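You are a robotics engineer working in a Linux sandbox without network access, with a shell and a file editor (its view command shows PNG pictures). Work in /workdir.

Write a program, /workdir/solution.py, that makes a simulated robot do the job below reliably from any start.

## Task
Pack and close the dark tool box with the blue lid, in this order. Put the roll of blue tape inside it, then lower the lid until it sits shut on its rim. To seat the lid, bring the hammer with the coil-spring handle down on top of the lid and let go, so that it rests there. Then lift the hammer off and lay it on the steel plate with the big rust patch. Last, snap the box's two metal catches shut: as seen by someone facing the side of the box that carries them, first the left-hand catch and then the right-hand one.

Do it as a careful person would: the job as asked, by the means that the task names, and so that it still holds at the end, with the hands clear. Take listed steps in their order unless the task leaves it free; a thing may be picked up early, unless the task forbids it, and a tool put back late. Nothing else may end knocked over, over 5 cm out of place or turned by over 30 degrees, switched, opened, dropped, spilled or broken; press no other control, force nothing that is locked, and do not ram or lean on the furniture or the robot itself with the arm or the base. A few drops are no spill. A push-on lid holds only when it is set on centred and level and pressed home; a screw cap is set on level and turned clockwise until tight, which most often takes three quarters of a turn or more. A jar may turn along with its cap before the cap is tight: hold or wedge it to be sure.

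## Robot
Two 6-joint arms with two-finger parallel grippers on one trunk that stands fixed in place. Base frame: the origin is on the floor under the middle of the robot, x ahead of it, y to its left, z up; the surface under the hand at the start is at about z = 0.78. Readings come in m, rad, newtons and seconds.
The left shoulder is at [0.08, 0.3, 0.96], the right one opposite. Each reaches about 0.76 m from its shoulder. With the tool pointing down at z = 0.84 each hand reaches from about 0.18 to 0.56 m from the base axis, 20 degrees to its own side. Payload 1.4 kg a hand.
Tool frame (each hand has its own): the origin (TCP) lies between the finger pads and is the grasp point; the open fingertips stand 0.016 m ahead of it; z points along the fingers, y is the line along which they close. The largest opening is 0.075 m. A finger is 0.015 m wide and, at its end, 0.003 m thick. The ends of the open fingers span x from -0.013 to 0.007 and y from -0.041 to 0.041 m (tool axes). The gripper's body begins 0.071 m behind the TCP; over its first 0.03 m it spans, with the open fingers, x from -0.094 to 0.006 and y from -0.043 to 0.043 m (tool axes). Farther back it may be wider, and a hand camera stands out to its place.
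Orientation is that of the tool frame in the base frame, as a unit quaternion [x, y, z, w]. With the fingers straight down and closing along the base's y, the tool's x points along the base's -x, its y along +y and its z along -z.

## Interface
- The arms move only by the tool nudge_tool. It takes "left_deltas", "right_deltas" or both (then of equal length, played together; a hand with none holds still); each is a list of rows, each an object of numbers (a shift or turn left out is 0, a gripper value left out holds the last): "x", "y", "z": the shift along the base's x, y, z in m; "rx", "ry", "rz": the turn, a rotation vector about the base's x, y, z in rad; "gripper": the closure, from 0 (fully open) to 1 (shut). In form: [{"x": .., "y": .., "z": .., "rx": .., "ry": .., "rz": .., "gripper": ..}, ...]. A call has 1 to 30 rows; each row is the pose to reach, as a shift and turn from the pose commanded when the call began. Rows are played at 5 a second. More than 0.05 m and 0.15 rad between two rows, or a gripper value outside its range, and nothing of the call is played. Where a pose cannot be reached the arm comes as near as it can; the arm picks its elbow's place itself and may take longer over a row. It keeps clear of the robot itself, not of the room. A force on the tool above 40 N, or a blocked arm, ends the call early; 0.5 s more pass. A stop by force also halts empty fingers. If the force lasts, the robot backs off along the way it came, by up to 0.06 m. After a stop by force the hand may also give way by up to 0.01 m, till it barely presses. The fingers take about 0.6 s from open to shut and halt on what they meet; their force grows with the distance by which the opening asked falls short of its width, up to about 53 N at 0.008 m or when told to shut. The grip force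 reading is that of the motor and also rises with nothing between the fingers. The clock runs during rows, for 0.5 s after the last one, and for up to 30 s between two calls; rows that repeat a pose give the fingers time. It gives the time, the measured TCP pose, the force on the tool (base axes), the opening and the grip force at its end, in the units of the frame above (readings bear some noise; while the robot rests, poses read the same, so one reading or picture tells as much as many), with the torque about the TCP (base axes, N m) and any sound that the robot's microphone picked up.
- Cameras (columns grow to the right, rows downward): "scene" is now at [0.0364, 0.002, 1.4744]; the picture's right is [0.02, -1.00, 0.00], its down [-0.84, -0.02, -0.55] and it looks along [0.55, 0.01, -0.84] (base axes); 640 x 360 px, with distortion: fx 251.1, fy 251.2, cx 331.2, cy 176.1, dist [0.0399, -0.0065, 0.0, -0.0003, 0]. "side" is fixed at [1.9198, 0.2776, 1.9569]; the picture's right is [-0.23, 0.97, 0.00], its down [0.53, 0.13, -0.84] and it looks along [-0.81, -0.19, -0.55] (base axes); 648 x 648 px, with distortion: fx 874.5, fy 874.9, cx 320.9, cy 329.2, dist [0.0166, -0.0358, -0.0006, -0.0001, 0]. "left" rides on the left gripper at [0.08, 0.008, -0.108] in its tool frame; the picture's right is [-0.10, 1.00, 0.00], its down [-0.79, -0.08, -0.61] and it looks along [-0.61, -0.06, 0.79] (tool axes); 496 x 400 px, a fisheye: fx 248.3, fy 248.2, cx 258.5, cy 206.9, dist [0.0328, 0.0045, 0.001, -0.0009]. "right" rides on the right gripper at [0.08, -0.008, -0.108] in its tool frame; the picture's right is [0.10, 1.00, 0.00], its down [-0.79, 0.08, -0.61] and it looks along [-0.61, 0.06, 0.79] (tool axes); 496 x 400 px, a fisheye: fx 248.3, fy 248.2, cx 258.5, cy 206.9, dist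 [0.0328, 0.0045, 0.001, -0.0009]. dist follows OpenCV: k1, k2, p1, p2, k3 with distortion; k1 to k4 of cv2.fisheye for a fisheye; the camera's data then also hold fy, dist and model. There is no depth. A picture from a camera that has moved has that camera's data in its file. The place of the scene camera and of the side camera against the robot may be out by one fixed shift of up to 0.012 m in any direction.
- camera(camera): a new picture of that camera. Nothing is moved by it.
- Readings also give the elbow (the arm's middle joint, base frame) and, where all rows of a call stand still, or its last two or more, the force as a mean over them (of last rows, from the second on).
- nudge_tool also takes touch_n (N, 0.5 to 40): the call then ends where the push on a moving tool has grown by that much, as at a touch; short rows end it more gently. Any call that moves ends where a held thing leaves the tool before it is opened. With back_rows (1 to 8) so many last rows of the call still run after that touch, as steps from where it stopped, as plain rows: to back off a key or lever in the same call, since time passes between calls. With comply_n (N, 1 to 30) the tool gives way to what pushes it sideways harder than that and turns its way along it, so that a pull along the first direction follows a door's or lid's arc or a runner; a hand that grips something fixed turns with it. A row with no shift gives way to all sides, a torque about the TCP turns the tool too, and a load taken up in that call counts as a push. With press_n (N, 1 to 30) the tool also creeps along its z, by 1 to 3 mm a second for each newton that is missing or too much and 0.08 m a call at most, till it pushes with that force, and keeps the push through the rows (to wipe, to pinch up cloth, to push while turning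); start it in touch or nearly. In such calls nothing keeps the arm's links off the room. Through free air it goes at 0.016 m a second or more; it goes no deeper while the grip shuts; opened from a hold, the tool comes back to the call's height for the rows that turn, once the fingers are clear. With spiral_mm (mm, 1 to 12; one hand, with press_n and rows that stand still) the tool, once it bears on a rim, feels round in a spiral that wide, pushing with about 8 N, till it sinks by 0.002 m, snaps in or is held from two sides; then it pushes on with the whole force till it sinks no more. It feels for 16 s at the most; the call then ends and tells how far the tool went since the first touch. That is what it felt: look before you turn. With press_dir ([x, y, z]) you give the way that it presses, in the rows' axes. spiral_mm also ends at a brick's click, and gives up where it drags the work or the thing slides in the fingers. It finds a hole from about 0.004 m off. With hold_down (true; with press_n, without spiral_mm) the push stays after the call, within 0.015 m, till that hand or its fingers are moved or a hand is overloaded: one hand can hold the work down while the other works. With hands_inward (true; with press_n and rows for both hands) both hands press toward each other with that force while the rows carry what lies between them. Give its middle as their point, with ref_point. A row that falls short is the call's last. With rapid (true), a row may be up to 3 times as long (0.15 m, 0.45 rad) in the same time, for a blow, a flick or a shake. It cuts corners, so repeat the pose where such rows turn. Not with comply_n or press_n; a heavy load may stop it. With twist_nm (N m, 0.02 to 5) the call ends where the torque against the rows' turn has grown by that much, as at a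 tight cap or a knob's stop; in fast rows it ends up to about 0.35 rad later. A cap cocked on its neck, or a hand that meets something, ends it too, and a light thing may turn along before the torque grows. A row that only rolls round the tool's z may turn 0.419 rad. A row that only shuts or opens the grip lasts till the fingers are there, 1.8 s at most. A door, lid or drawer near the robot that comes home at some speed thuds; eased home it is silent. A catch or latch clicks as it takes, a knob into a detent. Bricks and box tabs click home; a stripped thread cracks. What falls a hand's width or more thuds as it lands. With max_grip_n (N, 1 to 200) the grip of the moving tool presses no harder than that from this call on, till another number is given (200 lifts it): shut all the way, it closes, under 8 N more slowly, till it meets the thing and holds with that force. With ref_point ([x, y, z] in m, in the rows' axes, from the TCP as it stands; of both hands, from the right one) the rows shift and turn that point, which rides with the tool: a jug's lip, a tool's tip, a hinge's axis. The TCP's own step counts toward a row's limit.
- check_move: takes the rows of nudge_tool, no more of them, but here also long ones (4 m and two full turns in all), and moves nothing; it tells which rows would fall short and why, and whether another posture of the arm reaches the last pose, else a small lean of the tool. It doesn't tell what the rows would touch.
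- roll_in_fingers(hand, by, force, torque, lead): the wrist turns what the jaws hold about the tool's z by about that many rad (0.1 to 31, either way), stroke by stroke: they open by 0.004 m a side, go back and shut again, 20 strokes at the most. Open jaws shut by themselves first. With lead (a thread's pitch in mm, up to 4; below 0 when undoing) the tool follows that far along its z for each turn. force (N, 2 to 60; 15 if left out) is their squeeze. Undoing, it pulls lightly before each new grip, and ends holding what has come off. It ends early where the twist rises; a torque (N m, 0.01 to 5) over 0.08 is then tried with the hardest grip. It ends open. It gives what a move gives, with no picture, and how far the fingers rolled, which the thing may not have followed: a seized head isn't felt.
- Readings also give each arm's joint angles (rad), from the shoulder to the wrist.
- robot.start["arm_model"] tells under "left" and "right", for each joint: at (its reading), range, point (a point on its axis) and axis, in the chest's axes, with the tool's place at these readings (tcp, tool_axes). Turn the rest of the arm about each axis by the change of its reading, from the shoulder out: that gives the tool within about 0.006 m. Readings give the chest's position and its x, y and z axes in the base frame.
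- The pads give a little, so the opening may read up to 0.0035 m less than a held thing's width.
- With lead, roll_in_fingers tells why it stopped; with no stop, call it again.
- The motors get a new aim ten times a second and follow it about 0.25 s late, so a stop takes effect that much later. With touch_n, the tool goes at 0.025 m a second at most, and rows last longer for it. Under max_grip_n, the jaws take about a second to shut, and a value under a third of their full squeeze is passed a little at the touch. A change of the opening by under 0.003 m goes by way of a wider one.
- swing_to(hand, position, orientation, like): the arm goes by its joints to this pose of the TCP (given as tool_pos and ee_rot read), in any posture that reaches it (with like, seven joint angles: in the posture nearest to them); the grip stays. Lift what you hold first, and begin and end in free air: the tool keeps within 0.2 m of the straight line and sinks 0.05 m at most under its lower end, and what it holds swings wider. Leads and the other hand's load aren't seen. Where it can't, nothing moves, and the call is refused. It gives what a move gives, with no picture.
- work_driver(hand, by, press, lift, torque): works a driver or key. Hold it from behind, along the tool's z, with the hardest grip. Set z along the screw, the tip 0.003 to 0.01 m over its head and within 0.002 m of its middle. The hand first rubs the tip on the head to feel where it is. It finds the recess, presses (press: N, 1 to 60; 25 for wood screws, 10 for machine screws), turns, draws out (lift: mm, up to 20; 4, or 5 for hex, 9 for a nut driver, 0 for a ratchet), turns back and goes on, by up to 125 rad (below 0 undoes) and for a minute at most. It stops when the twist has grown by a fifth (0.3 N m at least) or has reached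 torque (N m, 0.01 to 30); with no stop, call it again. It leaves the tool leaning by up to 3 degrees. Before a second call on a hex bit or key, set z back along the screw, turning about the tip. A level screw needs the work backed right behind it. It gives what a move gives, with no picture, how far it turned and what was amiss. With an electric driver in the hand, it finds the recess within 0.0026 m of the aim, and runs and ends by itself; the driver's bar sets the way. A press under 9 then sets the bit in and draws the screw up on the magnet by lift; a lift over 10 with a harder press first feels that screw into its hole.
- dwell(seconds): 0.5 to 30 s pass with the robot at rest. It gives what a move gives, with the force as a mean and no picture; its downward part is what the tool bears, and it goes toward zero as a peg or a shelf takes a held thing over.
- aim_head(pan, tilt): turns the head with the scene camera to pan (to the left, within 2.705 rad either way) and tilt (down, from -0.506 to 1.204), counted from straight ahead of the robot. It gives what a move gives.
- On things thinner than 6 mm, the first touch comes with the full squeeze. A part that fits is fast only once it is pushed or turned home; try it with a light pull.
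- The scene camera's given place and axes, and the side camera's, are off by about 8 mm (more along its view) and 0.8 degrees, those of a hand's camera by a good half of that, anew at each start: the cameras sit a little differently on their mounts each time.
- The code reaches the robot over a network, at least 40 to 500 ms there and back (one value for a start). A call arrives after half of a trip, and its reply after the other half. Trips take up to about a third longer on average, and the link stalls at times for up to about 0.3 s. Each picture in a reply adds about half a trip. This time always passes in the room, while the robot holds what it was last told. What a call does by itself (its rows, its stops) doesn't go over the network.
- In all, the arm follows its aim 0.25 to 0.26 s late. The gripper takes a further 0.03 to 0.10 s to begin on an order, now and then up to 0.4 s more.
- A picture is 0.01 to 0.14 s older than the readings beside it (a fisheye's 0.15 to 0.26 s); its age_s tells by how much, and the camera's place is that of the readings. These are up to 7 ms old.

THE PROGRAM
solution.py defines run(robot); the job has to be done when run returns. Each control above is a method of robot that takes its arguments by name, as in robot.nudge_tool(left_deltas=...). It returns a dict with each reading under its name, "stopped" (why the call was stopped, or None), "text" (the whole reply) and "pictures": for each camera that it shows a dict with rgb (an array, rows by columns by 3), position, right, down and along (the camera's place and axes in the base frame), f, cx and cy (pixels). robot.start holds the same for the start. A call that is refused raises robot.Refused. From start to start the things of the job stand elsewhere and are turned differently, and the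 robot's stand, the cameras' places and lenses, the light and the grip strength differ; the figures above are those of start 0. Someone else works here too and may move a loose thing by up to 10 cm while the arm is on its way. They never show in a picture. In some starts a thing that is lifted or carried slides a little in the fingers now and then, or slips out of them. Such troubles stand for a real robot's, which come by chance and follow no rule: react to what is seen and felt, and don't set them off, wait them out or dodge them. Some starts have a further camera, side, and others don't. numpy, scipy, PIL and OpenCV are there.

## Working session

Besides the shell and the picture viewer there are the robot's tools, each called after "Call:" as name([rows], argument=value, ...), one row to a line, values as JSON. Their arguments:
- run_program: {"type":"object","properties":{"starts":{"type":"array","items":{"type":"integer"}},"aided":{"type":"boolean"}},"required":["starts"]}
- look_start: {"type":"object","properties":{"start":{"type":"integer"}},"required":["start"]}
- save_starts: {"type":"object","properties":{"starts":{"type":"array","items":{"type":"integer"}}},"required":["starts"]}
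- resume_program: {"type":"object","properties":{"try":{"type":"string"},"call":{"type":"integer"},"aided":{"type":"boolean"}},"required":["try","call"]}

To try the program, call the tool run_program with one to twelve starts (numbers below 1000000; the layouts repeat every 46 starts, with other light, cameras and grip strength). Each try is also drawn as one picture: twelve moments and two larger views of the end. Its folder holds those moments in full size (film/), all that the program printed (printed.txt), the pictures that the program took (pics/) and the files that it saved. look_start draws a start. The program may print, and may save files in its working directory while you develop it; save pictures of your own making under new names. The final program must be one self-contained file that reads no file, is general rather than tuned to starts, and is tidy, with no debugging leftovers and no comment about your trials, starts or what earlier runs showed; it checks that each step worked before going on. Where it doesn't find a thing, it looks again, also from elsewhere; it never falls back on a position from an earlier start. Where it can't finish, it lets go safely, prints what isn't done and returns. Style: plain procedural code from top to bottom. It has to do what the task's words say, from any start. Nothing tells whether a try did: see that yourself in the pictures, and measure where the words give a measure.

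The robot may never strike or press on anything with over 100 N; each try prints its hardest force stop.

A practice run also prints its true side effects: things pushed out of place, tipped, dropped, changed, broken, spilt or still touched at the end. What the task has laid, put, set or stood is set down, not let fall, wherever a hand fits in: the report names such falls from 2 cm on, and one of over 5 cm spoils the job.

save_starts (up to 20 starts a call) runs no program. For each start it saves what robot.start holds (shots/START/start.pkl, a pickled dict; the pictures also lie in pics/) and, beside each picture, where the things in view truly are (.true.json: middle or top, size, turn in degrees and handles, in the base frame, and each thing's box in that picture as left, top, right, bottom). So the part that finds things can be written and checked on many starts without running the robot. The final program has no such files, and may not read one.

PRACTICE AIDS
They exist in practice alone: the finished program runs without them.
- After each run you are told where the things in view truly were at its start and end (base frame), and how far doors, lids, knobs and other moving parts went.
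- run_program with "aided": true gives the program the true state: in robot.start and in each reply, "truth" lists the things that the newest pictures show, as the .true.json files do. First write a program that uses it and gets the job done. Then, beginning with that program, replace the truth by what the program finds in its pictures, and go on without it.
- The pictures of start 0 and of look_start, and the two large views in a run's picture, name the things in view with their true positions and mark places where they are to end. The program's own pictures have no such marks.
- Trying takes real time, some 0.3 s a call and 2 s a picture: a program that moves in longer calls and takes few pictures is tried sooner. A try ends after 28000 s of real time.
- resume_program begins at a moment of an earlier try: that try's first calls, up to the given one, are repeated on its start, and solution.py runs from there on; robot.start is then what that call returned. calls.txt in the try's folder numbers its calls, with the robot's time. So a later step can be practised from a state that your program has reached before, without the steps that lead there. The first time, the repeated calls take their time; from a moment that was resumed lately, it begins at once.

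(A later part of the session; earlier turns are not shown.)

```bash
cd /workdir; cat dev/src/60_plans.py dev/src/70_finding.py
```

```text
# ---------------------------------------------------------------- choosing grips and places

def astride(heading, pitch, tilt):
    """The tool with its fingers on either side of a level bar: pitched towards the bar's heading, tilted about it."""
    return turn(2, heading) @ turn(0, tilt) @ turn(1, -pitch) @ DOWN


def hold_of(name, choice):
    """The tool's place and axes in a loose thing's own frame, with the fingertips down on what the thing lies on.

    The choice for the tape holds side, pitch and heading; for the hammer it holds side, pitch, tilt and place.
    """
    side = np.where(choice[..., 0] < 0, -1, 1)
    if name == "tape":
        rot = astride(choice[..., 2], choice[..., 1], 0.0)
        return side[..., None] * (TAPE_OUTER + TAPE_INNER) / 2 * rot[..., 1] + 0.017 * Z, rot
    rot = astride(np.where(side < 0, np.pi, 0), choice[..., 1], choice[..., 2])
    return stack(choice[..., 3], 0, SHAFT_HEIGHT) - (0.005 + 0.006 * np.abs(choice[..., 2:3])) * rot[..., 2], rot


def tool_at(pose, hold):
    return to_base(pose, hold[0]), turn(2, pose[..., 3]) @ hold[1]


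def backed_off(hand, tcp, rot):
    """The tool's pose once it is drawn out along its fingers, and somewhat upward."""
    return raised(hand, tcp - 0.04 * rot[:, 2], rot, 0.05)


def level_with(tcp, rot, by):
    """A point behind the tool at the same height."""
    return tcp - by * unit(rot[..., 2] * [1, 1, 0])


def over_box(w, pose, margin=0.0):
    return np.all(np.abs(to_own(w["box"], pose[..., :3])[..., :2]) < BOX_HALF + margin, -1)


def headroom(w, pose):
    """How far a thing at a pose is lifted before it is carried: off the lid, out of the box, or off the bench."""
    return np.where(pose[..., 2] > BENCH + BOX_HEIGHT, 0.065, np.where(over_box(w, pose), BOX_HEIGHT + 0.03, 0.085))


def above(hand, pose, hold, rise):
    """The tool's pose at a height over a hold on a thing, leant further where the elbow would straighten.

    A straight arm can't tell the forces on it.
    """
    tcp, rot = raised(hand, *tool_at(pose, hold), rise)
    rots = leant(hand, tcp, rot, np.linspace(0, 0.2, 21))
    return tcp, rots[np.minimum(joint_angles(hand, tcp, rots)[1], 0.018).argmax()]


def poised(w, hand, pose, hold):
    """The tool's pose at full headroom over a hold on a thing."""
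    return above(hand, pose, hold, headroom(w, pose))


def leant(hand, tcp, rot, angle):
    """The tool's axes when it leans away from the shoulder by an angle, which eases the reach."""
    lean = angle[..., None] * unit(np.cross(tcp - ARM_ROOT[hand], Z))
    return Rotation.from_rotvec(lean.reshape(-1, 3)).as_matrix().reshape(lean.shape + (3,)) @ rot


def raised(hand, tcp, rot, rise):
    """A pose of the tool above another. Higher up it leans more."""
    rise = np.asarray(rise)
    return tcp + rise[..., None] * Z, leant(hand, tcp, rot, 2.2 * excess(rise - 0.025))


def visit_cost(w, hand, pose, hold, blocks, opening):
    """How awkward it is to come down to a hold on a thing at a pose. The top is reached before the hand has looked."""
    tcp, rot = tool_at(pose, hold)
    rises = np.array([[0.0], [0.025], [0.06], [1.0]]).clip(0, headroom(w, pose))
    doubts = np.array([0, 0, 0, 0.012])[:, None, None]
    return awkwardness(hand, *raised(hand, tcp, rot, rises), tool_balls(opening), blocks, doubts).max(0)


def hammer_hold_cost(choice):
    """Near the point of balance, with the camera well clear of the coil or the head, and little tilt."""
    point, rot = hold_of("hammer", choice)
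    gap = distance_to(hammer_blocks(np.zeros(4)), point + apply(rot, CAMERA)) - 0.022
    return (100 * excess(0.012 - gap) + 30 * excess(0.028 - gap) + 0.3 * ((choice[:, 3] - BALANCE_AT) / 0.025) ** 2
            + 1.5 * choice[:, 2] ** 2 + 0.2 * choice[:, 1] ** 2)


def cheapest(plans):
    return min(plans, key=lambda plan: plan.cost)


def plan_tape(w):
    """The hand, its grip on the wall of the roll, and the roll's place in the box."""
    blocks = obstacles(w, ["tape"])
    walls = [(centre, axes, half + 0.005) for centre, axes, half in box_blocks(w, w["lid"])]

    def place(rows):
        return stack(rows[..., 3], rows[..., 4], BOX_FLOOR, rows[..., 5] - rows[..., 2])

    def cost(rows):
        hold = hold_of("tape", rows)
        return (visit_cost(w, hand, w["tape"], hold, blocks, OPENING["tape"])
                + visit_cost(w, hand, within(w["box"], place(rows)), hold, walls, 0.036)
                + 0.2 * rows[:, 1] ** 2 + 5 * np.abs(rows[:, 4]))

    plans = []
    for hand, side in itertools.product(HANDS, (-1, 1)):
        low, high = [side, -0.45, -3.6, -0.12, -0.025, -2.4], [side, 0.8, 3.6, 0.1, 0.025, 2.4]
        row, value = minimise(cost, low, high, 60, 60, 1800)
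        plans.append(Plan(value, hand, hold_of("tape", row), place(row), hold_of("tape", row)))
    return cheapest(plans)


def balanced_on(x, y, z, yaw):
    """The hammer's pose with its point of balance over a point."""
    return stack(x - BALANCE_AT * np.cos(yaw), y - BALANCE_AT * np.sin(yaw), z, yaw)


def unsteadiness(pose):
    """0 where the hammer, at a pose in the box's frame, has head and coil well on the lid and keeps off the bar."""
    def beyond(points, margin):
        own = to_base(pose[:, None], np.array(points, float))[..., :2]
        return excess(np.abs(own) - (BOX_HALF - margin)).sum((1, 2))

    bar = block(np.zeros(4), [0, 0, 0], [0.083, BAR_HALF[1], 1])
    gap = distance_to([bar], to_base(pose[:, None], hammer_line())).min(1)
    bearing, ends = [[HEAD_AT, 0, 0], [-0.04, 0, 0]], [[COIL_FROM, 0, 0], [HEAD_AT, -0.04, 0], [HEAD_AT, 0.04, 0]]
    return 100 * beyond(bearing, 0.02) + 15 * beyond(bearing, 0.04) + 3 * beyond(ends, 0.01) + 100 * excess(0.032 - gap)


def plan_carry(w, hand, support, low, high, level, place_cost, then=None):
    """Plans, one for each quarter turn, to take the hammer to a place (within bounds, at a level) on a support.

    The hammer may be set down rolled a little. If another hand is to take it on from there, that must be easy too.
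    """
    blocks = obstacles(w, ["hammer"])

    def place(rows):
        return balanced_on(rows[..., 0], rows[..., 1], level, rows[..., 2])

    def rolled(rows):
        return hold_of("hammer", rows[..., 4:8] + stack(0, 0, rows[..., 3], 0))

    def cost(rows):
        goal = within(support, place(rows))
        total = (visit_cost(w, hand, w["hammer"], hold_of("hammer", rows[:, 4:8]), blocks, OPENING["hammer"])
                 + visit_cost(w, hand, goal, rolled(rows), blocks, 0.025)
                 + hammer_hold_cost(rows[:, 4:8]) + 2 * np.abs(rows[:, 3]) + place_cost(place(rows)))
        if then is not None:
            total += visit_cost(w, then, goal, hold_of("hammer", rows[:, 8:]), blocks, OPENING["hammer"])
            total += hammer_hold_cost(rows[:, 8:])
        return total

    holds = 1 if then is None else 2
    bests = [minimise(cost, [*low, yaw - 0.9, -0.25] + holds * HOLD_LOW, [*high, yaw + 0.9, 0.25] + holds * HOLD_HIGH,
                      50, 45 * holds, 1200) for yaw in np.radians([0, 90, 180, 270])]
    return [Plan(value, hand, hold_of("hammer", row[4:8]), place(row), rolled(row)) for row, value in bests]


def crowding(w, pose, clutter):
    """How near the hammer, at a pose, comes to the box and to other things on the bench."""
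    parts = to_base(pose[:, None], hammer_line())
    return 50 * excess(0.055 - distance_to(obstacles(w, ["hammer"]), parts).min(1)) + 1.5 * clutter(parts).max(1)


def plan_seating(w, hands=HANDS):
    """The hammer's way onto the lid, to a place where the right hand can take it."""
    return cheapest(plan for hand in hands
                    for plan in plan_carry(w, hand, w["box"], [-0.18, -0.08], [0.0, 0.08], BOX_HEIGHT + LID_HEIGHT,
                                           unsteadiness, "right" if hand == "left" else None))


def plan_relay(w, clutter):
    """The hammer's way to a place beside the box, within the bench as it is known, for the right hand to go on from."""
    known = np.vstack([w["bench"], to_base(w["hammer"], hammer_line()), to_base(w["box"], body_solid())])
    sides = ConvexHull(known[:, :2]).equations

    def place_cost(place):
        goal = within(w["box"], place)
        bearing = to_base(goal[:, None], stack([HEAD_AT, -0.08], 0, 0))[..., :2]
        outside = (bearing @ sides[:, :2].T + sides[:, 2]).max((1, 2))
        return crowding(w, goal, clutter) + 100 * excess(outside + 0.01)

    plans = plan_carry(w, "left", w["box"], [-0.45, -0.1], [-0.1, 0.35], 0.0, place_cost, "right")
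    onward = [plan_seating({**w, "hammer": within(w["box"], plan.place)}, ["right"]) for plan in plans]
    return cheapest(plan._replace(cost=max(plan.cost, seating.cost)) for plan, seating in zip(plans, onward))


def plan_laying(w, clutter):
    """The hammer's way onto the plate, with its point of balance near the middle, and by choice lengthwise."""
    def place_cost(place):
        off = length(to_base(place, 0.7 * BALANCE_AT * X)[:, :2])
        return crowding(w, within(w["plate"], place), clutter) + 0.4 * np.sin(place[:, 3]) ** 4 + 30 * off

    return cheapest(plan_carry(w, "right", w["plate"], [-0.012, -0.012], [0.012, 0.012], PLATE_HEIGHT, place_cost))


def lid_grip(box, angle, choice):
    """The tool's pose on the lid's bar. A choice holds the place along it, pitch, and tilt when open, ajar and shut."""
    stations = [0, 0.7, LID_AJAR, LID_OPEN]
    shares = [np.interp(angle, stations, knots) for knots in ([0, 0, 0, 1], [0, 0, 1, 0], [1, 0, 0, 0])]
    tcp = to_base(box, on_lid(angle, BAR + stack(choice[..., 0], 0, 0)))
    return tcp, astride(box[3], choice[..., 1], angle + choice[..., 2:] @ shares)


def plan_lid(w):
    """The right hand's grip on the bar, for the whole way down."""
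    balls, others = tool_balls(0.045)[16:], obstacles(w, ["box"])
    stations = [(w["lid"], STANDOFF), (w["lid"], 0), (LID_AJAR, 0), (1.05, 0), (0.7, 0), (0.35, 0), (0, 0)]

    def cost(choices):
        costs = []
        for angle, back in stations:
            tcp, rot = lid_grip(w["box"], angle, choices)
            costs.append(awkwardness("right", tcp - back * rot[..., 2], rot, balls, box_blocks(w, angle) + others))
        return np.max(costs, 0) + np.mean(costs, 0) + choices[:, 2:] ** 2 @ [0.8, 5, 2]

    return minimise(cost, [-0.045, 0, -0.8, -0.4, -0.1], [0.03, 0.85, 0.1, 0.2, 0.8], 40, 35, 300)


def push_poses(box, stroke, choice):
    """The tool's places, from a standoff on, and its axes, for the corner of its fingertips to follow a stroke.

    The stroke is given in the box's frame. A choice holds a shift along the box, and the tool's heading, dip and roll,
    all as for the side with the catches; on the hinge's side they are mirrored.
    """
    side = np.sign(stroke[0, 1])
    shift, heading, dip, roll = choice.T
    own = turn(2, side * heading) @ turn(1, dip - np.pi / 2) @ DOWN @ turn(2, side * roll)
    corner = apply(own, np.array([-0.003, 0, FINGERTIP])) - stack(shift, side * 0.01 * np.abs(own[..., 1, 0]), 0)
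    tcps, rot = [to_base(box, point - corner) for point in stroke], turn(2, box[3]) @ own
    return np.array([level_with(tcps[0], rot, STANDOFF)] + tcps), rot


def plan_push(w, hand, stroke, pushed, near=None):
    """A hand's posture for a stroke that pushes the box or one of its catches; if need be, near a given posture."""
    before, during, balls = obstacles(w), obstacles(w, [pushed]), tool_balls(0.0)

    def cost(choices):
        tcps, rot = push_poses(w["box"], stroke, choices)
        costs = np.r_[awkwardness(hand, tcps[:2], rot, balls, before),
                      awkwardness(hand, tcps[2:5], rot, balls, during, 0.008)]
        return costs.max(0) + 2 * excess(choices[:, 2] - 0.35) + 0.4 * (1 + np.sin(choices[:, 1])) - 20 * choices[:, 0]

    low, high = np.array([-0.012, -1.7, -0.1, -2.0]), np.array([0.0, 0.0, 0.7, 2.0])
    if near is not None:
        low, high = np.maximum(low, near - 0.15), np.minimum(high, near + 0.15)
    return minimise(cost, low, high, 50, 50, 1200)


def plan_turning(w):
    """The box's pose when it is turned no more than the left hand needs to get well at the far catch."""
    allowed = w["box"]
    for angle in np.radians([0, 6, 10, 15, 20]):
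        turned = {**w, "box": w["box"] + [0, 0, 0, angle]}
        if distance_to(box_blocks(turned, 0.0), to_base(w["hammer"], hammer_line())).min() < 0.025:
            break
        allowed = turned["box"]
        if plan_push(turned, "left", CATCH_PIVOTS["left"] + CATCH_STROKE, "left")[1] < 0.35:
            break
    return allowed


# ---------------------------------------------------------------- finding things

def views(w):
    """Pictures of the bench for as long as more are wanted: from the head, turned several ways, then from the hands."""
    pan, tilt = w["robot"].start["head pan, tilt"]
    for aside in (0.0, 0.45, -0.45):
        if abs(w["reading"]["head pan, tilt"][0] - pan - aside) > 0.1:
            w["reading"] = w["robot"].aim_head(pan=pan + aside, tilt=tilt)
        yield look(w, "scene")
    for hand, side in zip(HANDS, (1, -1)):
        for x, y, height, pitch in ((0.22, 0.15, 0.3, 0.45), (0.22, 0.45, 0.3, 0.45), (0.42, 0.3, 0.37, 0.75)):
            go(w, hand, np.array([x, side * y, BENCH + height]), astride(0.0, pitch, 0.0))
            yield look(w, hand)


def find_box(w):
    """Find the box and the angle of its lid. Gives the picture that shows it."""
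    for pic in views(w):
        fits = []
        for lid in sorted((0.0, 1.2, 1.4, 1.6, LID_OPEN), key=lambda angle: abs(angle - w["lid"])):
            if not fits or fits[0][1] < 0.8:
                fits.append((*fit_box(pic, spot_box(pic, lid), lid)[:2], lid))
        pose, score, lid = max(fits, key=lambda fit: fit[1])
        if score > 0.6:
            w["box"], w["lid"] = np.r_[pose[:2], BENCH, pose[3]], lid
            return pic
    raise Unfinished("the tool box can't be found")


def find(w, name):
    """Find a loose thing, on the bench or in or on the box. Gives the picture that shows it.

    A doubtful find is taken only once other views have shown nothing better.
    """
    spot = {"tape": spot_tape, "hammer": spot_hammer, "plate": spot_plate}[name]
    finds = []
    for count, pic in enumerate(views(w)):
        finds.append((*spot(without_box(w, pic), np.array([0.52, 0, BENCH]), 0.7), pic))
        if name != "plate":
            level = BOX_FLOOR if w["lid"] > 0 else BOX_HEIGHT + LID_HEIGHT
            finds.append((*spot(pic, w["box"][:3] + level * Z, 0.2), pic))
        if w[name] is not None:
            pose, rating = spot(pic, w[name][:3], 0.04)
            finds.append((pose, rating + 0.2, pic))
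        pose, rating, pic = max(finds, key=lambda found: found[1])
        if rating > max(0.8 - 0.05 * count, 0.6):
            w[name] = pose
            return pic
    raise Unfinished("the %s can't be found" % name)


def sight(w, camera, name, shift=0.018, reach=0.035):
    """Look closely at a thing whose place is known to within a shift. Gives the pose to aim that camera's hand at.

    A thing seen beyond some reach from its place counts as moved, which calls for a new plan. With each mishap it gets
    likelier that the hand is off instead.
    """
    pic, believed = look(w, camera), w[name]
    on_box = over_box(w, believed, 0.02)
    if not on_box:
        pic = without_box(w, pic)
    edges_of, twist, enough = {"box": (partial(box_edges, lid=w["lid"]), 0.04, 0.45),
                               "tape": (tape_edges, 1e-4, 0.5),
                               "hammer": (partial(hammer_edges, on_box=on_box), 0.06, 0.45),
                               "plate": (plate_edges, 0.1, 0.6)}[name]
    slender = name == "hammer" or (name == "box" and w["lid"] > 0 and over_box(w, pic["pivot"]))
    lengthwise = shift / (3 if slender else 1)    # a picture tells little of the place along a shaft or a long rim
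    guess = believed
    for _ in range(3):
        pose, score, _ = fit_edges(pic, guess, edges_of, [lengthwise, shift, 0.006, twist])
        last, guess = guess, np.r_[pose[:2], believed[2], pose[3]]
        if length(guess[:2] - last[:2]) < 1.3 * shift:
            break
    if score < enough or length(guess[:2] - believed[:2]) > reach + 0.008 * w["mishaps"]:
        raise Unfinished("the %s isn't where it was" % name)
    w[name] = guess
    return pose


def sight_from_above(w, hand, name):
    """Look down at a loose thing. In the box the hand itself may hide it; it is then placed by the box."""
    if not over_box(w, w[name]) or w["lid"] == 0:
        return sight(w, hand, name)
    place = np.r_[to_own(w["box"], w[name][:3]), w[name][3] - w["box"][3]]
    return within(sight(w, hand, "box"), place)


def sight_past_load(w, hand, name):
    """Look at the box or the plate. Where the load hides it, or the hand keeps erring, the head's view must serve."""
    if w["mishaps"] % 3 < 2:
        with suppress(Unfinished):
            return sight(w, hand, name, 0.01)
    return sight(w, "scene", name) if name == "box" else w[name]


def finger_edges(eye, step, opening):
    """The outline of the dark fingers as their own camera sees it, in the tool's frame."""
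    lines = [(FINGER_OUTLINE + opening / 2 * Y) * [1, side, 1] for side in (1, -1)]
    return np.vstack([strew(eye, line[:-1], line[1:], line.mean(0), contrast(bright=1, reverse=0), step)
                      for line in lines])


def gauge_camera(w, hand):
    """A hand's camera sits some millimetres off its given place. The fingers in its picture tell by how much."""
    pic, (tcp, rot) = look(w, hand), tool_pose(w, hand)
    pic.update(name="fingers", position=(pic["position"] - tcp) @ rot, axes=rot.T @ pic["axes"], pivot=np.zeros(3),
               free=np.ones_like(pic["free"]))
    edges_of = partial(finger_edges, opening=opening_now(w, hand))
    _, score, change = fit_edges(pic, np.zeros(4), edges_of, [0.006, 0.006, 0.006, 0.005])
    if score > 0.55:
        w["camera shift"][hand] -= change[:3]


def get_bearings(w):
    """Find the box and clear the arms away. The box's shape, and a closer look, tell how the head's camera is off."""
    for hand in HANDS:
        gauge_camera(w, hand)
    find_box(w)
    park(w, *HANDS)
    pic = find_box(w)
    from_head, _, change = fit_box(pic, w["box"], w["lid"])
    go(w, "left", to_base(from_head, np.array([-0.2, 0.13, 0.2])), astride(from_head[3] - 0.4, 0.5, 0.0))
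    sight(w, "left", "box", reach=0.07)
    if pic["name"] == "scene":
        w["head turn"] += change[4:] @ pic["axes"]
        w["head shift"] += 0.7 * (w["box"][:3] + HAND_BIAS * Y - from_head[:3]) - change[2] * Z
    park(w, "left")
```

```bash
cd /workdir; cat dev/src/80_steps.py
```

```text
# ---------------------------------------------------------------- taking and putting

def check_held(w):
    hand, name, _ = w["held"]
    if not 0.5 < opening_now(w, hand) / THICKNESS[name] < 1.7:
        raise Unfinished("the %s isn't well between the fingers" % name)


def take(w, hand, name, hold):
    """Come down on a loose thing, looking on the way, grip it with the fingertips on its support, and lift it."""
    grip(w, hand, OPENING[name])
    go(w, hand, *poised(w, hand, w[name], hold))
    pose = sight_from_above(w, hand, name)
    try:
        slide(w, hand, *above(hand, pose, hold, 0.045), tolerance=0.012)
        pose = sight(w, hand, name, 0.008)
        tcp, rot = above(hand, pose, hold, 0.022)
        hold = hold[0], turn(2, -pose[3]) @ rot
        slide(w, hand, tcp, rot, tolerance=0.003)
        if not touch_down(w, hand, 3, tcp[2] - 0.022):
            raise Unfinished("the fingers didn't get down beside the %s" % name)
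        grip(w, hand, THICKNESS[name] + 0.012)
        press(w, hand, 3, 0.8)
        if not 0.5 < grip(w, hand, 0.0) / THICKNESS[name] < 1.7:
            raise Unfinished("the fingers missed the %s" % name)
        w["held"] = (hand, name, hold)
    finally:
        if w["held"] is None:
            grip(w, hand, OPENING[name])
        slide(w, hand, *poised(w, hand, pose, hold), tolerance=0.015)
    check_held(w)


def set_down(w, pose, hold, anywhere=False):
    """Lower what is held from above a pose until it bears there, let go, and rise again."""
    hand, name, _ = w["held"]
    tcp, rot = above(hand, pose, hold, 0.025)
    try:
        slide(w, hand, *above(hand, pose, hold, 0.055), tolerance=0.012)
        slide(w, hand, tcp, rot, tolerance=0.008)
        if not touch_down(w, hand, 7, tcp[2] - 0.025) and not anywhere:
            raise Unfinished("the %s didn't come to rest where it should" % name)
        if opening_now(w, hand) < SHUT_EMPTY:
            raise Unfinished("the %s has slipped from the fingers" % name)
        grip(w, hand, THICKNESS[name] + 0.018)
        w["held"], w["slipped"], w[name] = None, False, pose
    finally:
        slide(w, hand, *above(hand, pose, hold, 0.045))
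        slide(w, hand, *poised(w, hand, pose, hold), tolerance=0.015)


def move(w, name, support, plan):
    """Take a loose thing to its place in the frame of the box or the plate. The hand stays above it."""
    _, hand, hold, place, (point, rot) = plan
    take(w, hand, name, hold)
    final_hold = point, rot @ hold[1].T @ w["held"][2][1]     # the tool may have leant further than planned
    go(w, hand, *poised(w, hand, within(w[support], place), final_hold))
    check_held(w)
    set_down(w, within(sight_past_load(w, hand, support), place), final_hold)
    w[name] = within(w[support], place)                       # at its true height, without the hand's error


def recover(w):
    """After a mishap: set what is still held back where it came from, and draw the arms away."""
    if w["held"] is not None:
        hand, name, hold = w["held"]
        if grip(w, hand, 0.0) < SHUT_EMPTY:
            w["held"], w["slipped"] = None, True
        else:
            go(w, hand, *poised(w, hand, w[name], hold))
            set_down(w, w[name], hold, anywhere=True)
    park(w, *HANDS)


def to_be_taken_anew(w):
    """A thing that has slipped from the fingers isn't laid down, even if it fell into its place."""
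    return w["slipped"] and w["mishaps"] < ATTEMPTS - 1


# ---------------------------------------------------------------- the job

def pack_tape(w):
    """Put the roll on the floor of the box. The box's wall may hide it from the head there, so the hand looks."""
    find_box(w)
    find(w, "tape")
    if not over_box(w, w["tape"]) or to_be_taken_anew(w):
        w["bench"] = to_base(w["tape"], ring(TAPE_OUTER, 0))
        plan = plan_tape(w)
        move(w, "tape", "box", plan)
        sight(w, plan.hand, "box")
        sight(w, plan.hand, "tape")
        park(w, plan.hand)
        if not over_box(w, w["tape"], 0.025 - TAPE_OUTER):
            raise Unfinished("the tape isn't in the box")


def swing_lid(w, box, choice, start, end, speed):
    tcps, rots = zip(*(lid_grip(box, angle, choice) for angle in np.linspace(start, end, 16)))
    follow(w, "right", np.array(tcps), np.array(rots), speed)


def shut_lid(w):
    """Ease the lid over its dead point with the fingers astride its bar, then grip the bar and lower it to the rim."""
    find_box(w)
    if w["lid"] == 0:
        return
    choice = plan_lid(w)[0]
    grip(w, "right", 0.055)
    tcp, rot = lid_grip(w["box"], w["lid"], choice)
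    go(w, "right", tcp - STANDOFF * rot[:, 2], rot)
    box = sight(w, "right", "box")
    tcp, rot = lid_grip(box, w["lid"], choice)
    try:
        slide(w, "right", tcp - 0.03 * rot[:, 2], rot)
        slide(w, "right", tcp, rot, 0.05)
        ajar = min(LID_AJAR, w["lid"] - 0.05)
        swing_lid(w, box, choice, w["lid"], ajar, 0.04)
        w["lid"] = ajar
        if not 0.015 < grip(w, "right", 0.0, 25) < 0.03:
            raise Unfinished("the lid's bar isn't between the fingers")
        for start, end, speed in ((ajar, 0.4, 0.06), (0.4, 0.2, 0.025), (0.2, -0.03, 0.008)):
            swing_lid(w, box, choice, start, end, speed)
        press(w, "right", 5, 1.2)
        w["lid"] = 0.0
    finally:
        grip(w, "right", 0.045)
        tcp, rot = tool_pose(w, "right")
        slide(w, "right", *backed_off("right", tcp, rot), tolerance=0.02)
    park(w, "right")
    find_box(w)
    if w["lid"] > 0:
        raise Unfinished("the lid isn't shut")


def find_hammer(w):
    """Draw the arms away and find the box and the hammer. Gives the picture that shows the hammer."""
    park(w, *HANDS)
    find_box(w)
    return find(w, "hammer")


def rests_on_lid(w):
    return w["hammer"][2] > BENCH + BOX_HEIGHT and over_box(w, to_base(w["hammer"], BALANCE_AT * X))


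def seat_lid(w):
    """Rest the hammer on the lid. Where one grip won't serve from the bench to the lid, lay it down on the way."""
    clutter = clutter_near(without_box(w, find_hammer(w)), w["box"], w["hammer"])
    if rests_on_lid(w) and not to_be_taken_anew(w):
        return
    plan = plan_seating(w)
    if plan.cost > 1.1:
        relay = plan_relay(w, clutter)
        if relay.cost < plan.cost - 0.3:
            move(w, "hammer", "box", relay)
            find_hammer(w)
            plan = plan_seating(w)
    move(w, "hammer", "box", plan)
    find_hammer(w)
    if not rests_on_lid(w):
        raise Unfinished("the hammer doesn't rest on the lid")


def lies_on_plate(w):
    """Whether the hammer's point of balance is well within the plate, and its middle too."""
    own = to_own(w["plate"], to_base(w["hammer"], np.array([BALANCE_AT * X, 0 * X])))
    return np.all(np.abs(own[:, :2]) < PLATE_HALF - np.array([[0.025], [0.008]]))


def lay_hammer(w):
    """Take the hammer off the lid and lay it on the plate."""
    find_hammer(w)
    clutter = clutter_near(without_box(w, find(w, "plate")), w["plate"], w["hammer"])
    if not lies_on_plate(w) or to_be_taken_anew(w):
        plan = plan_laying(w, clutter)
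        if plan.cost > 2 and not rests_on_lid(w):
            seat_lid(w)                           # it has come to lie beyond the right hand's reach
            plan = plan_laying(w, clutter)
        move(w, "hammer", "plate", plan)
        find_hammer(w)
        find(w, "plate")
        if not lies_on_plate(w):
            raise Unfinished("the hammer doesn't lie well on the plate")
    w["heard"] = ""


def push(w, hand, stroke, pushed):
    """Lead a hand's shut fingertips along a stroke at the box, till it ends, jams or brings a click.

    The soft wrist yields to what it pushes, so the tool is sent on a little at a time from where it has got to.
    Tells whether it got to the end.
    """
    choice, cost = plan_push(w, hand, stroke, pushed)
    if cost > 3:
        raise Unfinished("the %s hand can't get at the box" % hand)
    grip(w, hand, 0.0, 20)
    tcps, rot = push_poses(w["box"], stroke, choice)
    go(w, hand, tcps[0], rot)
    box = sight(w, hand, "box")
    tcps, rot = push_poses(box, stroke, plan_push({**w, "box": box}, hand, stroke, pushed, choice)[0])
    way = np.r_[0, np.cumsum(length(np.diff(tcps, axis=0)))]
    marks = stack(*(np.interp(np.linspace(0, way[-1], round(way[-1] / 0.006)), way, axis) for axis in tcps.T))
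    slide(w, hand, marks[0], rot, tolerance=0.008)
    try:
        progress = []
        while "click" not in w["heard"] and len(progress) < 30:
            gaps = length(marks - tool_pose(w, hand)[0])
            progress.append(gaps.argmin())
            if progress[-1] == len(marks) - 1:
                return True
            stalled = len(progress) > 7 and progress[-1] <= progress[-8]
            if stalled or w["reading"][hand + "_contact_force"][2] < -11 or gaps.min() > 0.035:
                break
            slide(w, hand, marks[min(progress[-1] + (2 if gaps.min() < 0.008 else 1), len(marks) - 1)], rot, 0.05)
        return False
    finally:
        outward = np.sign(stroke[0, 1]) * turn(2, box[3])[:, 1]
        slide(w, hand, level_with(tool_pose(w, hand)[0], rot, 0.05) + 0.025 * outward, rot, tolerance=0.015)


def face_catches(w):
    """If the left arm can't get square to the far catch, turn the box a little about its middle, end by end."""
    find_box(w)
    if w["box aim"] is None:
        w["box aim"] = plan_turning(w)
    for hand in ("right", "left") * 2:
        spot = TURNING_SPOTS[hand]
        depth = abs(spot[1]) - abs(to_own(w["box"], to_base(w["box aim"], spot))[1])
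        if depth > 0.01:
            push(w, hand, np.array([spot, spot - np.sign(spot[1]) * (depth + 0.005) * Y]), "box")
            park(w, hand)
            find_box(w)


def snap_catch(w, side):
    """Flip a catch up until it clicks."""
    if "click" not in w["heard"]:
        find_box(w)
        stroke = CATCH_PIVOTS[side] + CATCH_STROKE + w["leverage"] * Y
        w["leverage"] += 0.007                    # the next stroke runs farther out after a jam, and in after a miss
        if push(w, "left", stroke, side):
            w["leverage"] -= 0.013
    if "click" not in w["heard"]:
        raise Unfinished("the %s catch hasn't taken" % side)
    w["heard"], w["leverage"] = "", 0.0
    w["open catches"].remove(side)


def attempt(w, aim, step):
    """Do a step and tell whether it went well. Whatever goes wrong, the program must go on to let go safely."""
    try:
        step(w)
        return True
    except Exception as trouble:
        print("Trouble, trying to %s: %s" % (aim, trouble))
        return False


def run(robot):
    w = {"robot": robot, "reading": robot.start, "heard": "", "held": None, "slipped": False, "mishaps": 0,
         "head shift": np.zeros(3), "head turn": np.zeros(3), "camera shift": {hand: np.zeros(3) for hand in HANDS},
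         "box": None, "box aim": None, "tape": None, "hammer": None, "plate": None, "bench": np.zeros((0, 3)),
         "lid": LID_OPEN, "open catches": ["left", "right"], "leverage": 0.0}
    steps = [("find the tool box", get_bearings), ("put the tape in the box", pack_tape), ("shut the lid", shut_lid),
             ("rest the hammer on the lid", seat_lid), ("lay the hammer on the plate", lay_hammer),
             ("get at the catches", face_catches), ("snap the left catch", partial(snap_catch, side="left")),
             ("snap the right catch", partial(snap_catch, side="right")), ("draw the hands clear", recover)]
    for index, (aim, step) in enumerate(steps):
        for mishaps in range(ATTEMPTS):
            w["mishaps"] = mishaps
            if attempt(w, aim, step):
                print("Done:", aim)
                break
            for _ in range(3):
                if attempt(w, "let go and draw back", recover):
                    break
        else:
            print("Not done:", "; ".join(aim for aim, _ in steps[index:]))
            return
```

```bash
cd /workdir; cat dev/src/35_things.py
```

```text
def from_above(pic, pose, radius, pitch):
    """The cues and the free mask in a level plane round a pose. Columns run along its x, rows along its y."""
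    ticks = np.arange(-radius, radius, pitch)
    points = to_base(pose, stack(ticks[None], ticks[:, None], 0))
    pixels = project(pic, points)
    return sample(pic["cues"], pixels), sample(pic["free"], pixels), points


def scan(pic, middle, radius, yaws, maps_of, judge, pitch=0.003):
    """Try each place within a radius of a point, and each yaw, for a flat thing. Gives the best pose and its rating.

    maps_of turns cues seen from above into maps. judge rates all places at once from the means of these maps over
    rectangles of the thing's own frame; a mean is NaN where too little of its rectangle is seen.
    """
    span = radius + 0.15
    cues, free, _ = from_above(pic, np.r_[middle, 0], span, pitch)
    layers = np.dstack([maps_of(cues, free, pitch) * free[..., None], free]).astype(np.float32)
    size, rim = len(free), round(0.15 / pitch)
    offsets = (np.arange(rim, size - rim) - span / pitch) * pitch
    inside = np.hypot(offsets[None], offsets[:, None]) <= radius
    best = (np.r_[middle, 0], -1.0)
    for yaw in yaws:
        spin = cv2.getRotationMatrix2D((span / pitch, span / pitch), np.degrees(yaw), 1)
        sums = cv2.integral(cv2.warpAffine(layers, spin, (size, size)), sdepth=cv2.CV_32F).transpose(2, 0, 1)

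        def mean(index, *rectangle):
            left, right, low, high = (np.round(np.array(rectangle) / pitch + 0.5).astype(int) + rim)
            count = len(offsets)

            def total(table):
                band = table[high:high + count] - table[low:low + count]
                return band[:, right:right + count] - band[:, left:left + count]

            seen = total(sums[-1])
            return total(sums[index]) / np.where(seen > 0.4 * (right - left) * (high - low), seen, np.nan)

        rating = np.where(inside, np.nan_to_num(judge(mean), nan=-1), -1)
        row, column = np.unravel_index(rating.argmax(), rating.shape)
        if rating[row, column] > best[1]:
            best = (within(np.r_[middle, yaw], stack(offsets[column], offsets[row], 0, 0)), rating[row, column])
    return best


def against_surroundings(cues, free, pitch):
    """The cues less their median over some 7 cm."""
    filled = np.where(free[..., None] > 0.5, cues, np.median(cues[free > 0.5], 0) if free.max() > 0.5 else 0)
    coded = np.clip((filled - [2, -2, -2, 0]) * 60, 0, 255).astype(np.uint8)
    return (coded.astype(np.float32) - cv2.medianBlur(coded, 2 * round(0.035 / pitch) + 1)) / 60


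def vote(value, scale):
    """From -1 to 1, and 0 where nothing is seen."""
    return np.nan_to_num(np.clip(value / scale, -1, 1))


# ---------------------------------------------------------------- the box in a picture

# Lines in mm from a catch's pivot: the sides of its bright mounting plate, and the outline of its keeper on the lid.
CATCH_LINES = [([(-23, -5, 7), (-23, -5, 21)], contrast(bright=-1, reverse=0)),
               ([(23, -5, 7), (23, -5, 21)], contrast(bright=-1, reverse=0)),
               ([(-18, -1, 26), (-18, -1, 33), (18, -1, 33), (18, -1, 26)], contrast(blue=1, reverse=0))]


def body_solid():
    return slab(BOX_HALF, [(0.0, 0.003), (0.005, 0.0), (BOX_HEIGHT, 0.0)], 0.012)


def lid_solid(angle):
    rings = [(0.0, 0.0), (LID_HEIGHT - LID_BEVEL, 0.0), (LID_HEIGHT, LID_BEVEL)]
    return on_lid(angle, slab(BOX_HALF, rings, 0.012) + [0, -HINGE[1], 0])


def bar_solid(angle):
    return on_lid(angle, BAR + slab(BAR_HALF, [(-0.0045, 0.004), (0.0, 0.0), (0.0045, 0.004)], 0.002))


def box_edges(eye, step, lid):
    """The box's edges: its dark body against brighter things, its blue lid against less blue ones, the grey bar."""
    body, top = body_solid(), lid_solid(lid)
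    bar = outline(eye, bar_solid(lid), contrast(blue=1, reverse=0), step / 2)
    parts = [visible(eye, outline(eye, body, contrast(bright=1, reverse=0.5), step), [top]),
             visible(eye, outline(eye, top, contrast(blue=-1), step), [body]),
             visible(eye, outline(eye, top, contrast(bright=0.7, reverse=1), 2 * step), [body]),
             visible(eye, bar[np.abs(bar[:, 0]) < BAR_HALF[0] - 0.008], [body, top])]
    if lid < 0.1:
        rim = top[:12]
        seam = strew(eye, rim, np.roll(rim, 1, 0), top.mean(0), contrast(blue=-1), step)
        parts.append(visible(eye, seam, [top, body - [0, 0, 0.002]]))
        for pivot, (corners, expected) in itertools.product(CATCH_PIVOTS.values(), CATCH_LINES):
            line = pivot + np.array(corners) / 1000
            fitting = strew(eye, line[:-1], line[1:], pivot + 0.022 * Z, expected, step / 3)
            parts.append(visible(eye, fitting, [top, body]))
    return np.vstack(parts)


def fit_box(pic, pose, lid):
    return fit_edges(pic, pose, partial(box_edges, lid=lid), [0.018, 0.018, 0.006, 0.04])


def bench_colour(pic):
    cues, free, _ = from_above(pic, np.array([0.55, 0, BENCH, 0]), 0.4, 0.01)
    seen = cues[free > 0.5] if free.max() > 0.5 else cues[0]
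    return np.median(seen[seen[:, 0] >= np.percentile(seen[:, 0], 60)], 0)


def spot_box(pic, lid):
    """The pose of the box, with its lid at an angle, whose outlines hold the most of dark and of blue."""
    layers = np.dstack([pic["cues"] - bench_colour(pic), pic["free"]])
    bright, blue, _, _, free = cv2.resize(layers, None, None, 0.25, 0.25, cv2.INTER_AREA).transpose(2, 0, 1)
    like_lid = np.tanh((blue - 0.17) / 0.07) * free
    like_body = np.minimum(np.tanh((-bright - 0.5) / 0.15), np.tanh((0.2 - np.abs(blue - 0.06)) / 0.07)) * free
    worth = np.stack([0 * free, 0.6 * like_body, like_lid]).reshape(3, -1)
    cells, solids = np.arange(free.size), (body_solid()[12:], lid_solid(lid))

    def cost(rows):
        poses, costs = stack(rows[:, 0], rows[:, 1], BENCH, rows[:, 2])[:, None], []
        for shapes in zip(*((project(pic, to_base(poses, solid)) * 4 - 6).astype(np.int32) for solid in solids)):
            labels = np.zeros(free.shape, np.uint8)
            for label, shape in enumerate(shapes, 1):
                cv2.fillConvexPoly(labels, cv2.convexHull(shape), label, shift=4)
            costs.append(-worth[labels.ravel(), cells].sum())
        return np.array(costs)

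    x, y, yaw = minimise(cost, [0.3, -0.5, -0.7], [0.85, 0.3, 0.7], 40, 30)[0]
    return np.array([x, y, BENCH, yaw])


def without_box(w, pic):
    """The picture with the box blanked out."""
    free = pic["free"].copy()
    for solid in (body_solid(), lid_solid(w["lid"])):
        cover(pic, free, to_base(w["box"], solid), np.full(len(solid), 0.004))
    return dict(pic, free=free)


# ---------------------------------------------------------------- tape, hammer and plate in a picture

def tape_edges(eye, step):
    """The blue roll against the bench, and its blue top against its cardboard core."""
    roll, core = np.vstack([ring(TAPE_OUTER, 0), ring(TAPE_OUTER, TAPE_HEIGHT)]), ring(TAPE_CORE, TAPE_HEIGHT)
    return np.vstack([outline(eye, roll, contrast(blue=-1, reverse=0), step),
                      strew(eye, core, np.roll(core, 1, 0), core.mean(0), contrast(blue=1, reverse=0), step)])


def spot_tape(pic, middle, radius):
    """The roll: a blue ring round a middle that isn't blue, with little blue around."""
    def maps_of(cues, free, pitch):
        return cues[..., 1:2]

    def judge(mean):
        hole, votes = mean(0, -0.02, 0.02, -0.02, 0.02), []
        for x, y, _ in ring(1, 0, 12):
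            def spot(at):
                return mean(0, at * x - 0.004, at * x + 0.004, at * y - 0.004, at * y + 0.004)
            blue = spot(0.049)
            votes.append(vote(np.minimum(blue - spot(0.029), blue - hole), 0.5) + vote(blue - spot(0.078), 0.5))
        return np.mean(votes, 0) / 2

    pose, rating = scan(pic, middle + TAPE_HEIGHT * Z, radius, [0.0], maps_of, judge)
    return pose - [0, 0, TAPE_HEIGHT, 0], rating


def hammer_solids():
    """Shaft, coil and head."""
    def rod(stations, radii):
        return np.vstack([ring(radius, at, 10)[:, [2, 0, 1]] for at, radius in zip(stations, radii)])

    def lying(points):
        return points + (SHAFT_HEIGHT + (BALANCE_AT - points[:, :1]) * HAMMER_SLOPE) * Z

    head = rod(np.array([-1, -0.55, 0.55, 1]) * HEAD_HALF, np.array([0.25, 1, 1, 0.25]) * HEAD_RADIUS)[:, [1, 0, 2]]
    coil = rod(np.linspace(COIL_FROM, COIL_TO, 5), np.array([0.55, 0.9, 1, 0.9, 0.55]) * COIL_RADIUS)
    return lying(rod([COIL_TO, HEAD_AT], [SHAFT_RADIUS] * 2)), lying(coil), lying(head + HEAD_AT * X)


def hammer_edges(eye, step, on_box):
    """The hammer is less blue than the lid, but darker and bluer than the bench; its coil and head look rough."""
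    shaft, coil, head = hammer_solids()
    steel = {"blue": 3} if on_box else {"bright": 0.7, "blue": -1.5}
    sides = outline(eye, shaft, contrast(**steel), step / 2)
    faint = {cue: rise / 3 for cue, rise in steel.items()}
    return np.vstack([visible(eye, sides[np.abs(sides[:, 3]) < 0.5], [coil, head]),
                      outline(eye, coil, contrast(**faint, rough=-4), step),
                      visible(eye, outline(eye, head, contrast(**faint, rough=-3), step), [shaft])])


def spot_hammer(pic, middle, radius):
    """The hammer: a thin dark shaft, a thicker coil in line with it at one end, and a head across the other.

    On the bench the coil's steel is bluer than what lies round it, as a wooden handle isn't.
    """
    on_bench = middle[2] < BENCH + BOX_HEIGHT

    def maps_of(cues, free, pitch):
        brighter, bluer, _, _ = against_surroundings(cues, free, pitch).transpose(2, 0, 1)
        on_blue = cues[..., 1] - bluer > 0.1
        odd = np.minimum(np.abs(brighter) + 2 * np.abs(bluer), 0.7)
        return np.dstack([-brighter - 2.5 * bluer * on_blue, odd, 3 * cues[..., 3], bluer])

    def judge(mean):
        def stripe(index, start, end, half, gap):
            sides = np.fmax(mean(index, start, end, gap, gap + 0.008), mean(index, start, end, -gap - 0.008, -gap))
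            return mean(index, start, end, -half, half) - sides

        shaft = sum(vote(stripe(0, at, at + 0.036, 0.004, 0.01), 0.4) for at in (0.002, 0.04, 0.078)) / 3
        coil = sum(vote(np.maximum(*(stripe(index, at, at + 0.04, 0.012, 0.02) for index in (1, 2))), 0.25)
                   for at in (-0.135, -0.095, -0.055)) / 3
        head = sum(vote(mean(1, 0.126, 0.14, at, at + 0.036)
                        - np.fmax(mean(1, 0.1, 0.112, at, at + 0.036), mean(1, 0.146, 0.149, at, at + 0.036)), 0.25)
                   for at in (-0.05, 0.014)) / 2
        votes = [shaft, coil, head, np.minimum(np.minimum(shaft, coil), head)]
        if on_bench:
            votes.append(vote(stripe(3, -0.13, -0.02, 0.009, 0.02), 0.06))
        return sum(votes) / len(votes)

    pose, rating = scan(pic, middle + SHAFT_HEIGHT * Z, radius, np.radians(np.arange(0, 360, 4)), maps_of, judge)
    return pose - [0, 0, SHAFT_HEIGHT, 0], rating


def plate_edges(eye, step):
    return outline(eye, slab(PLATE_HALF, [(0, 0), (PLATE_HEIGHT, 0)], 0.002), contrast(bright=1.5, reverse=0), step)


def spot_plate(pic, middle, radius):
    """The plate: a broad red-brown patch within a grey border."""
    def maps_of(cues, free, pitch):
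        return np.dstack([cues[..., 2] - 0.5 * cues[..., 1], cues[..., 0]])

    def judge(mean):
        long, wide = PLATE_HALF
        borders = [(long - 0.012, long - 0.002, -wide, wide), (0.002 - long, 0.012 - long, -wide, wide),
                   (-long, long, wide - 0.01, wide - 0.002), (-long, long, 0.002 - wide, 0.01 - wide)]
        beyond = [(long + 0.003, long + 0.015, -wide, wide), (-long - 0.015, -long - 0.003, -wide, wide),
                  (-long, long, wide + 0.003, wide + 0.015), (-long, long, -wide - 0.015, -wide - 0.003)]
        rust = [mean(0, x, x + 0.045, y, y + 0.03) for x in (-0.045, 0) for y in (-0.03, 0)]
        patch = np.mean([vote(part - mean(0, *border), 0.5) for part in rust for border in borders], 0)
        rim = np.mean([vote(mean(1, *outer) - mean(1, *inner), 0.5) for inner, outer in zip(borders, beyond)], 0)
        return 0.7 * patch + 0.3 * rim

    yaws = np.radians(np.arange(0, 180, 7.5))
    pose, rating = scan(pic, middle + PLATE_HEIGHT * Z, radius, yaws, maps_of, judge, 0.004)
    return pose - [0, 0, PLATE_HEIGHT, 0], rating


def clutter_near(pic, pose, hammer):
    """A function that tells, for points near a pose, how much the bench there looks like some thing (from 0 to 1).

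    The hammer doesn't count, and nor does what lies right at the pose.
    """
    pitch, radius = 0.003, 0.5
    cues, free, places = from_above(pic, pose + [0, 0, 0.012, 0], radius, pitch)
    odd = np.clip(np.abs(against_surroundings(cues, free, pitch)[..., 0]) / 0.3 - 1, 0, 1) * (free > 0.9)
    odd *= distance_to(hammer_blocks(hammer), places) > 0.02
    odd = cv2.dilate(cv2.GaussianBlur(odd.astype(np.float32), (0, 0), 3), np.ones((11, 11)))

    def clutter(points):
        own = to_own(pose, points)[..., :2]
        return sample(odd, (own + radius) / pitch) * np.any(np.abs(own) > PLATE_HALF + 0.04, -1)

    return clutter
```

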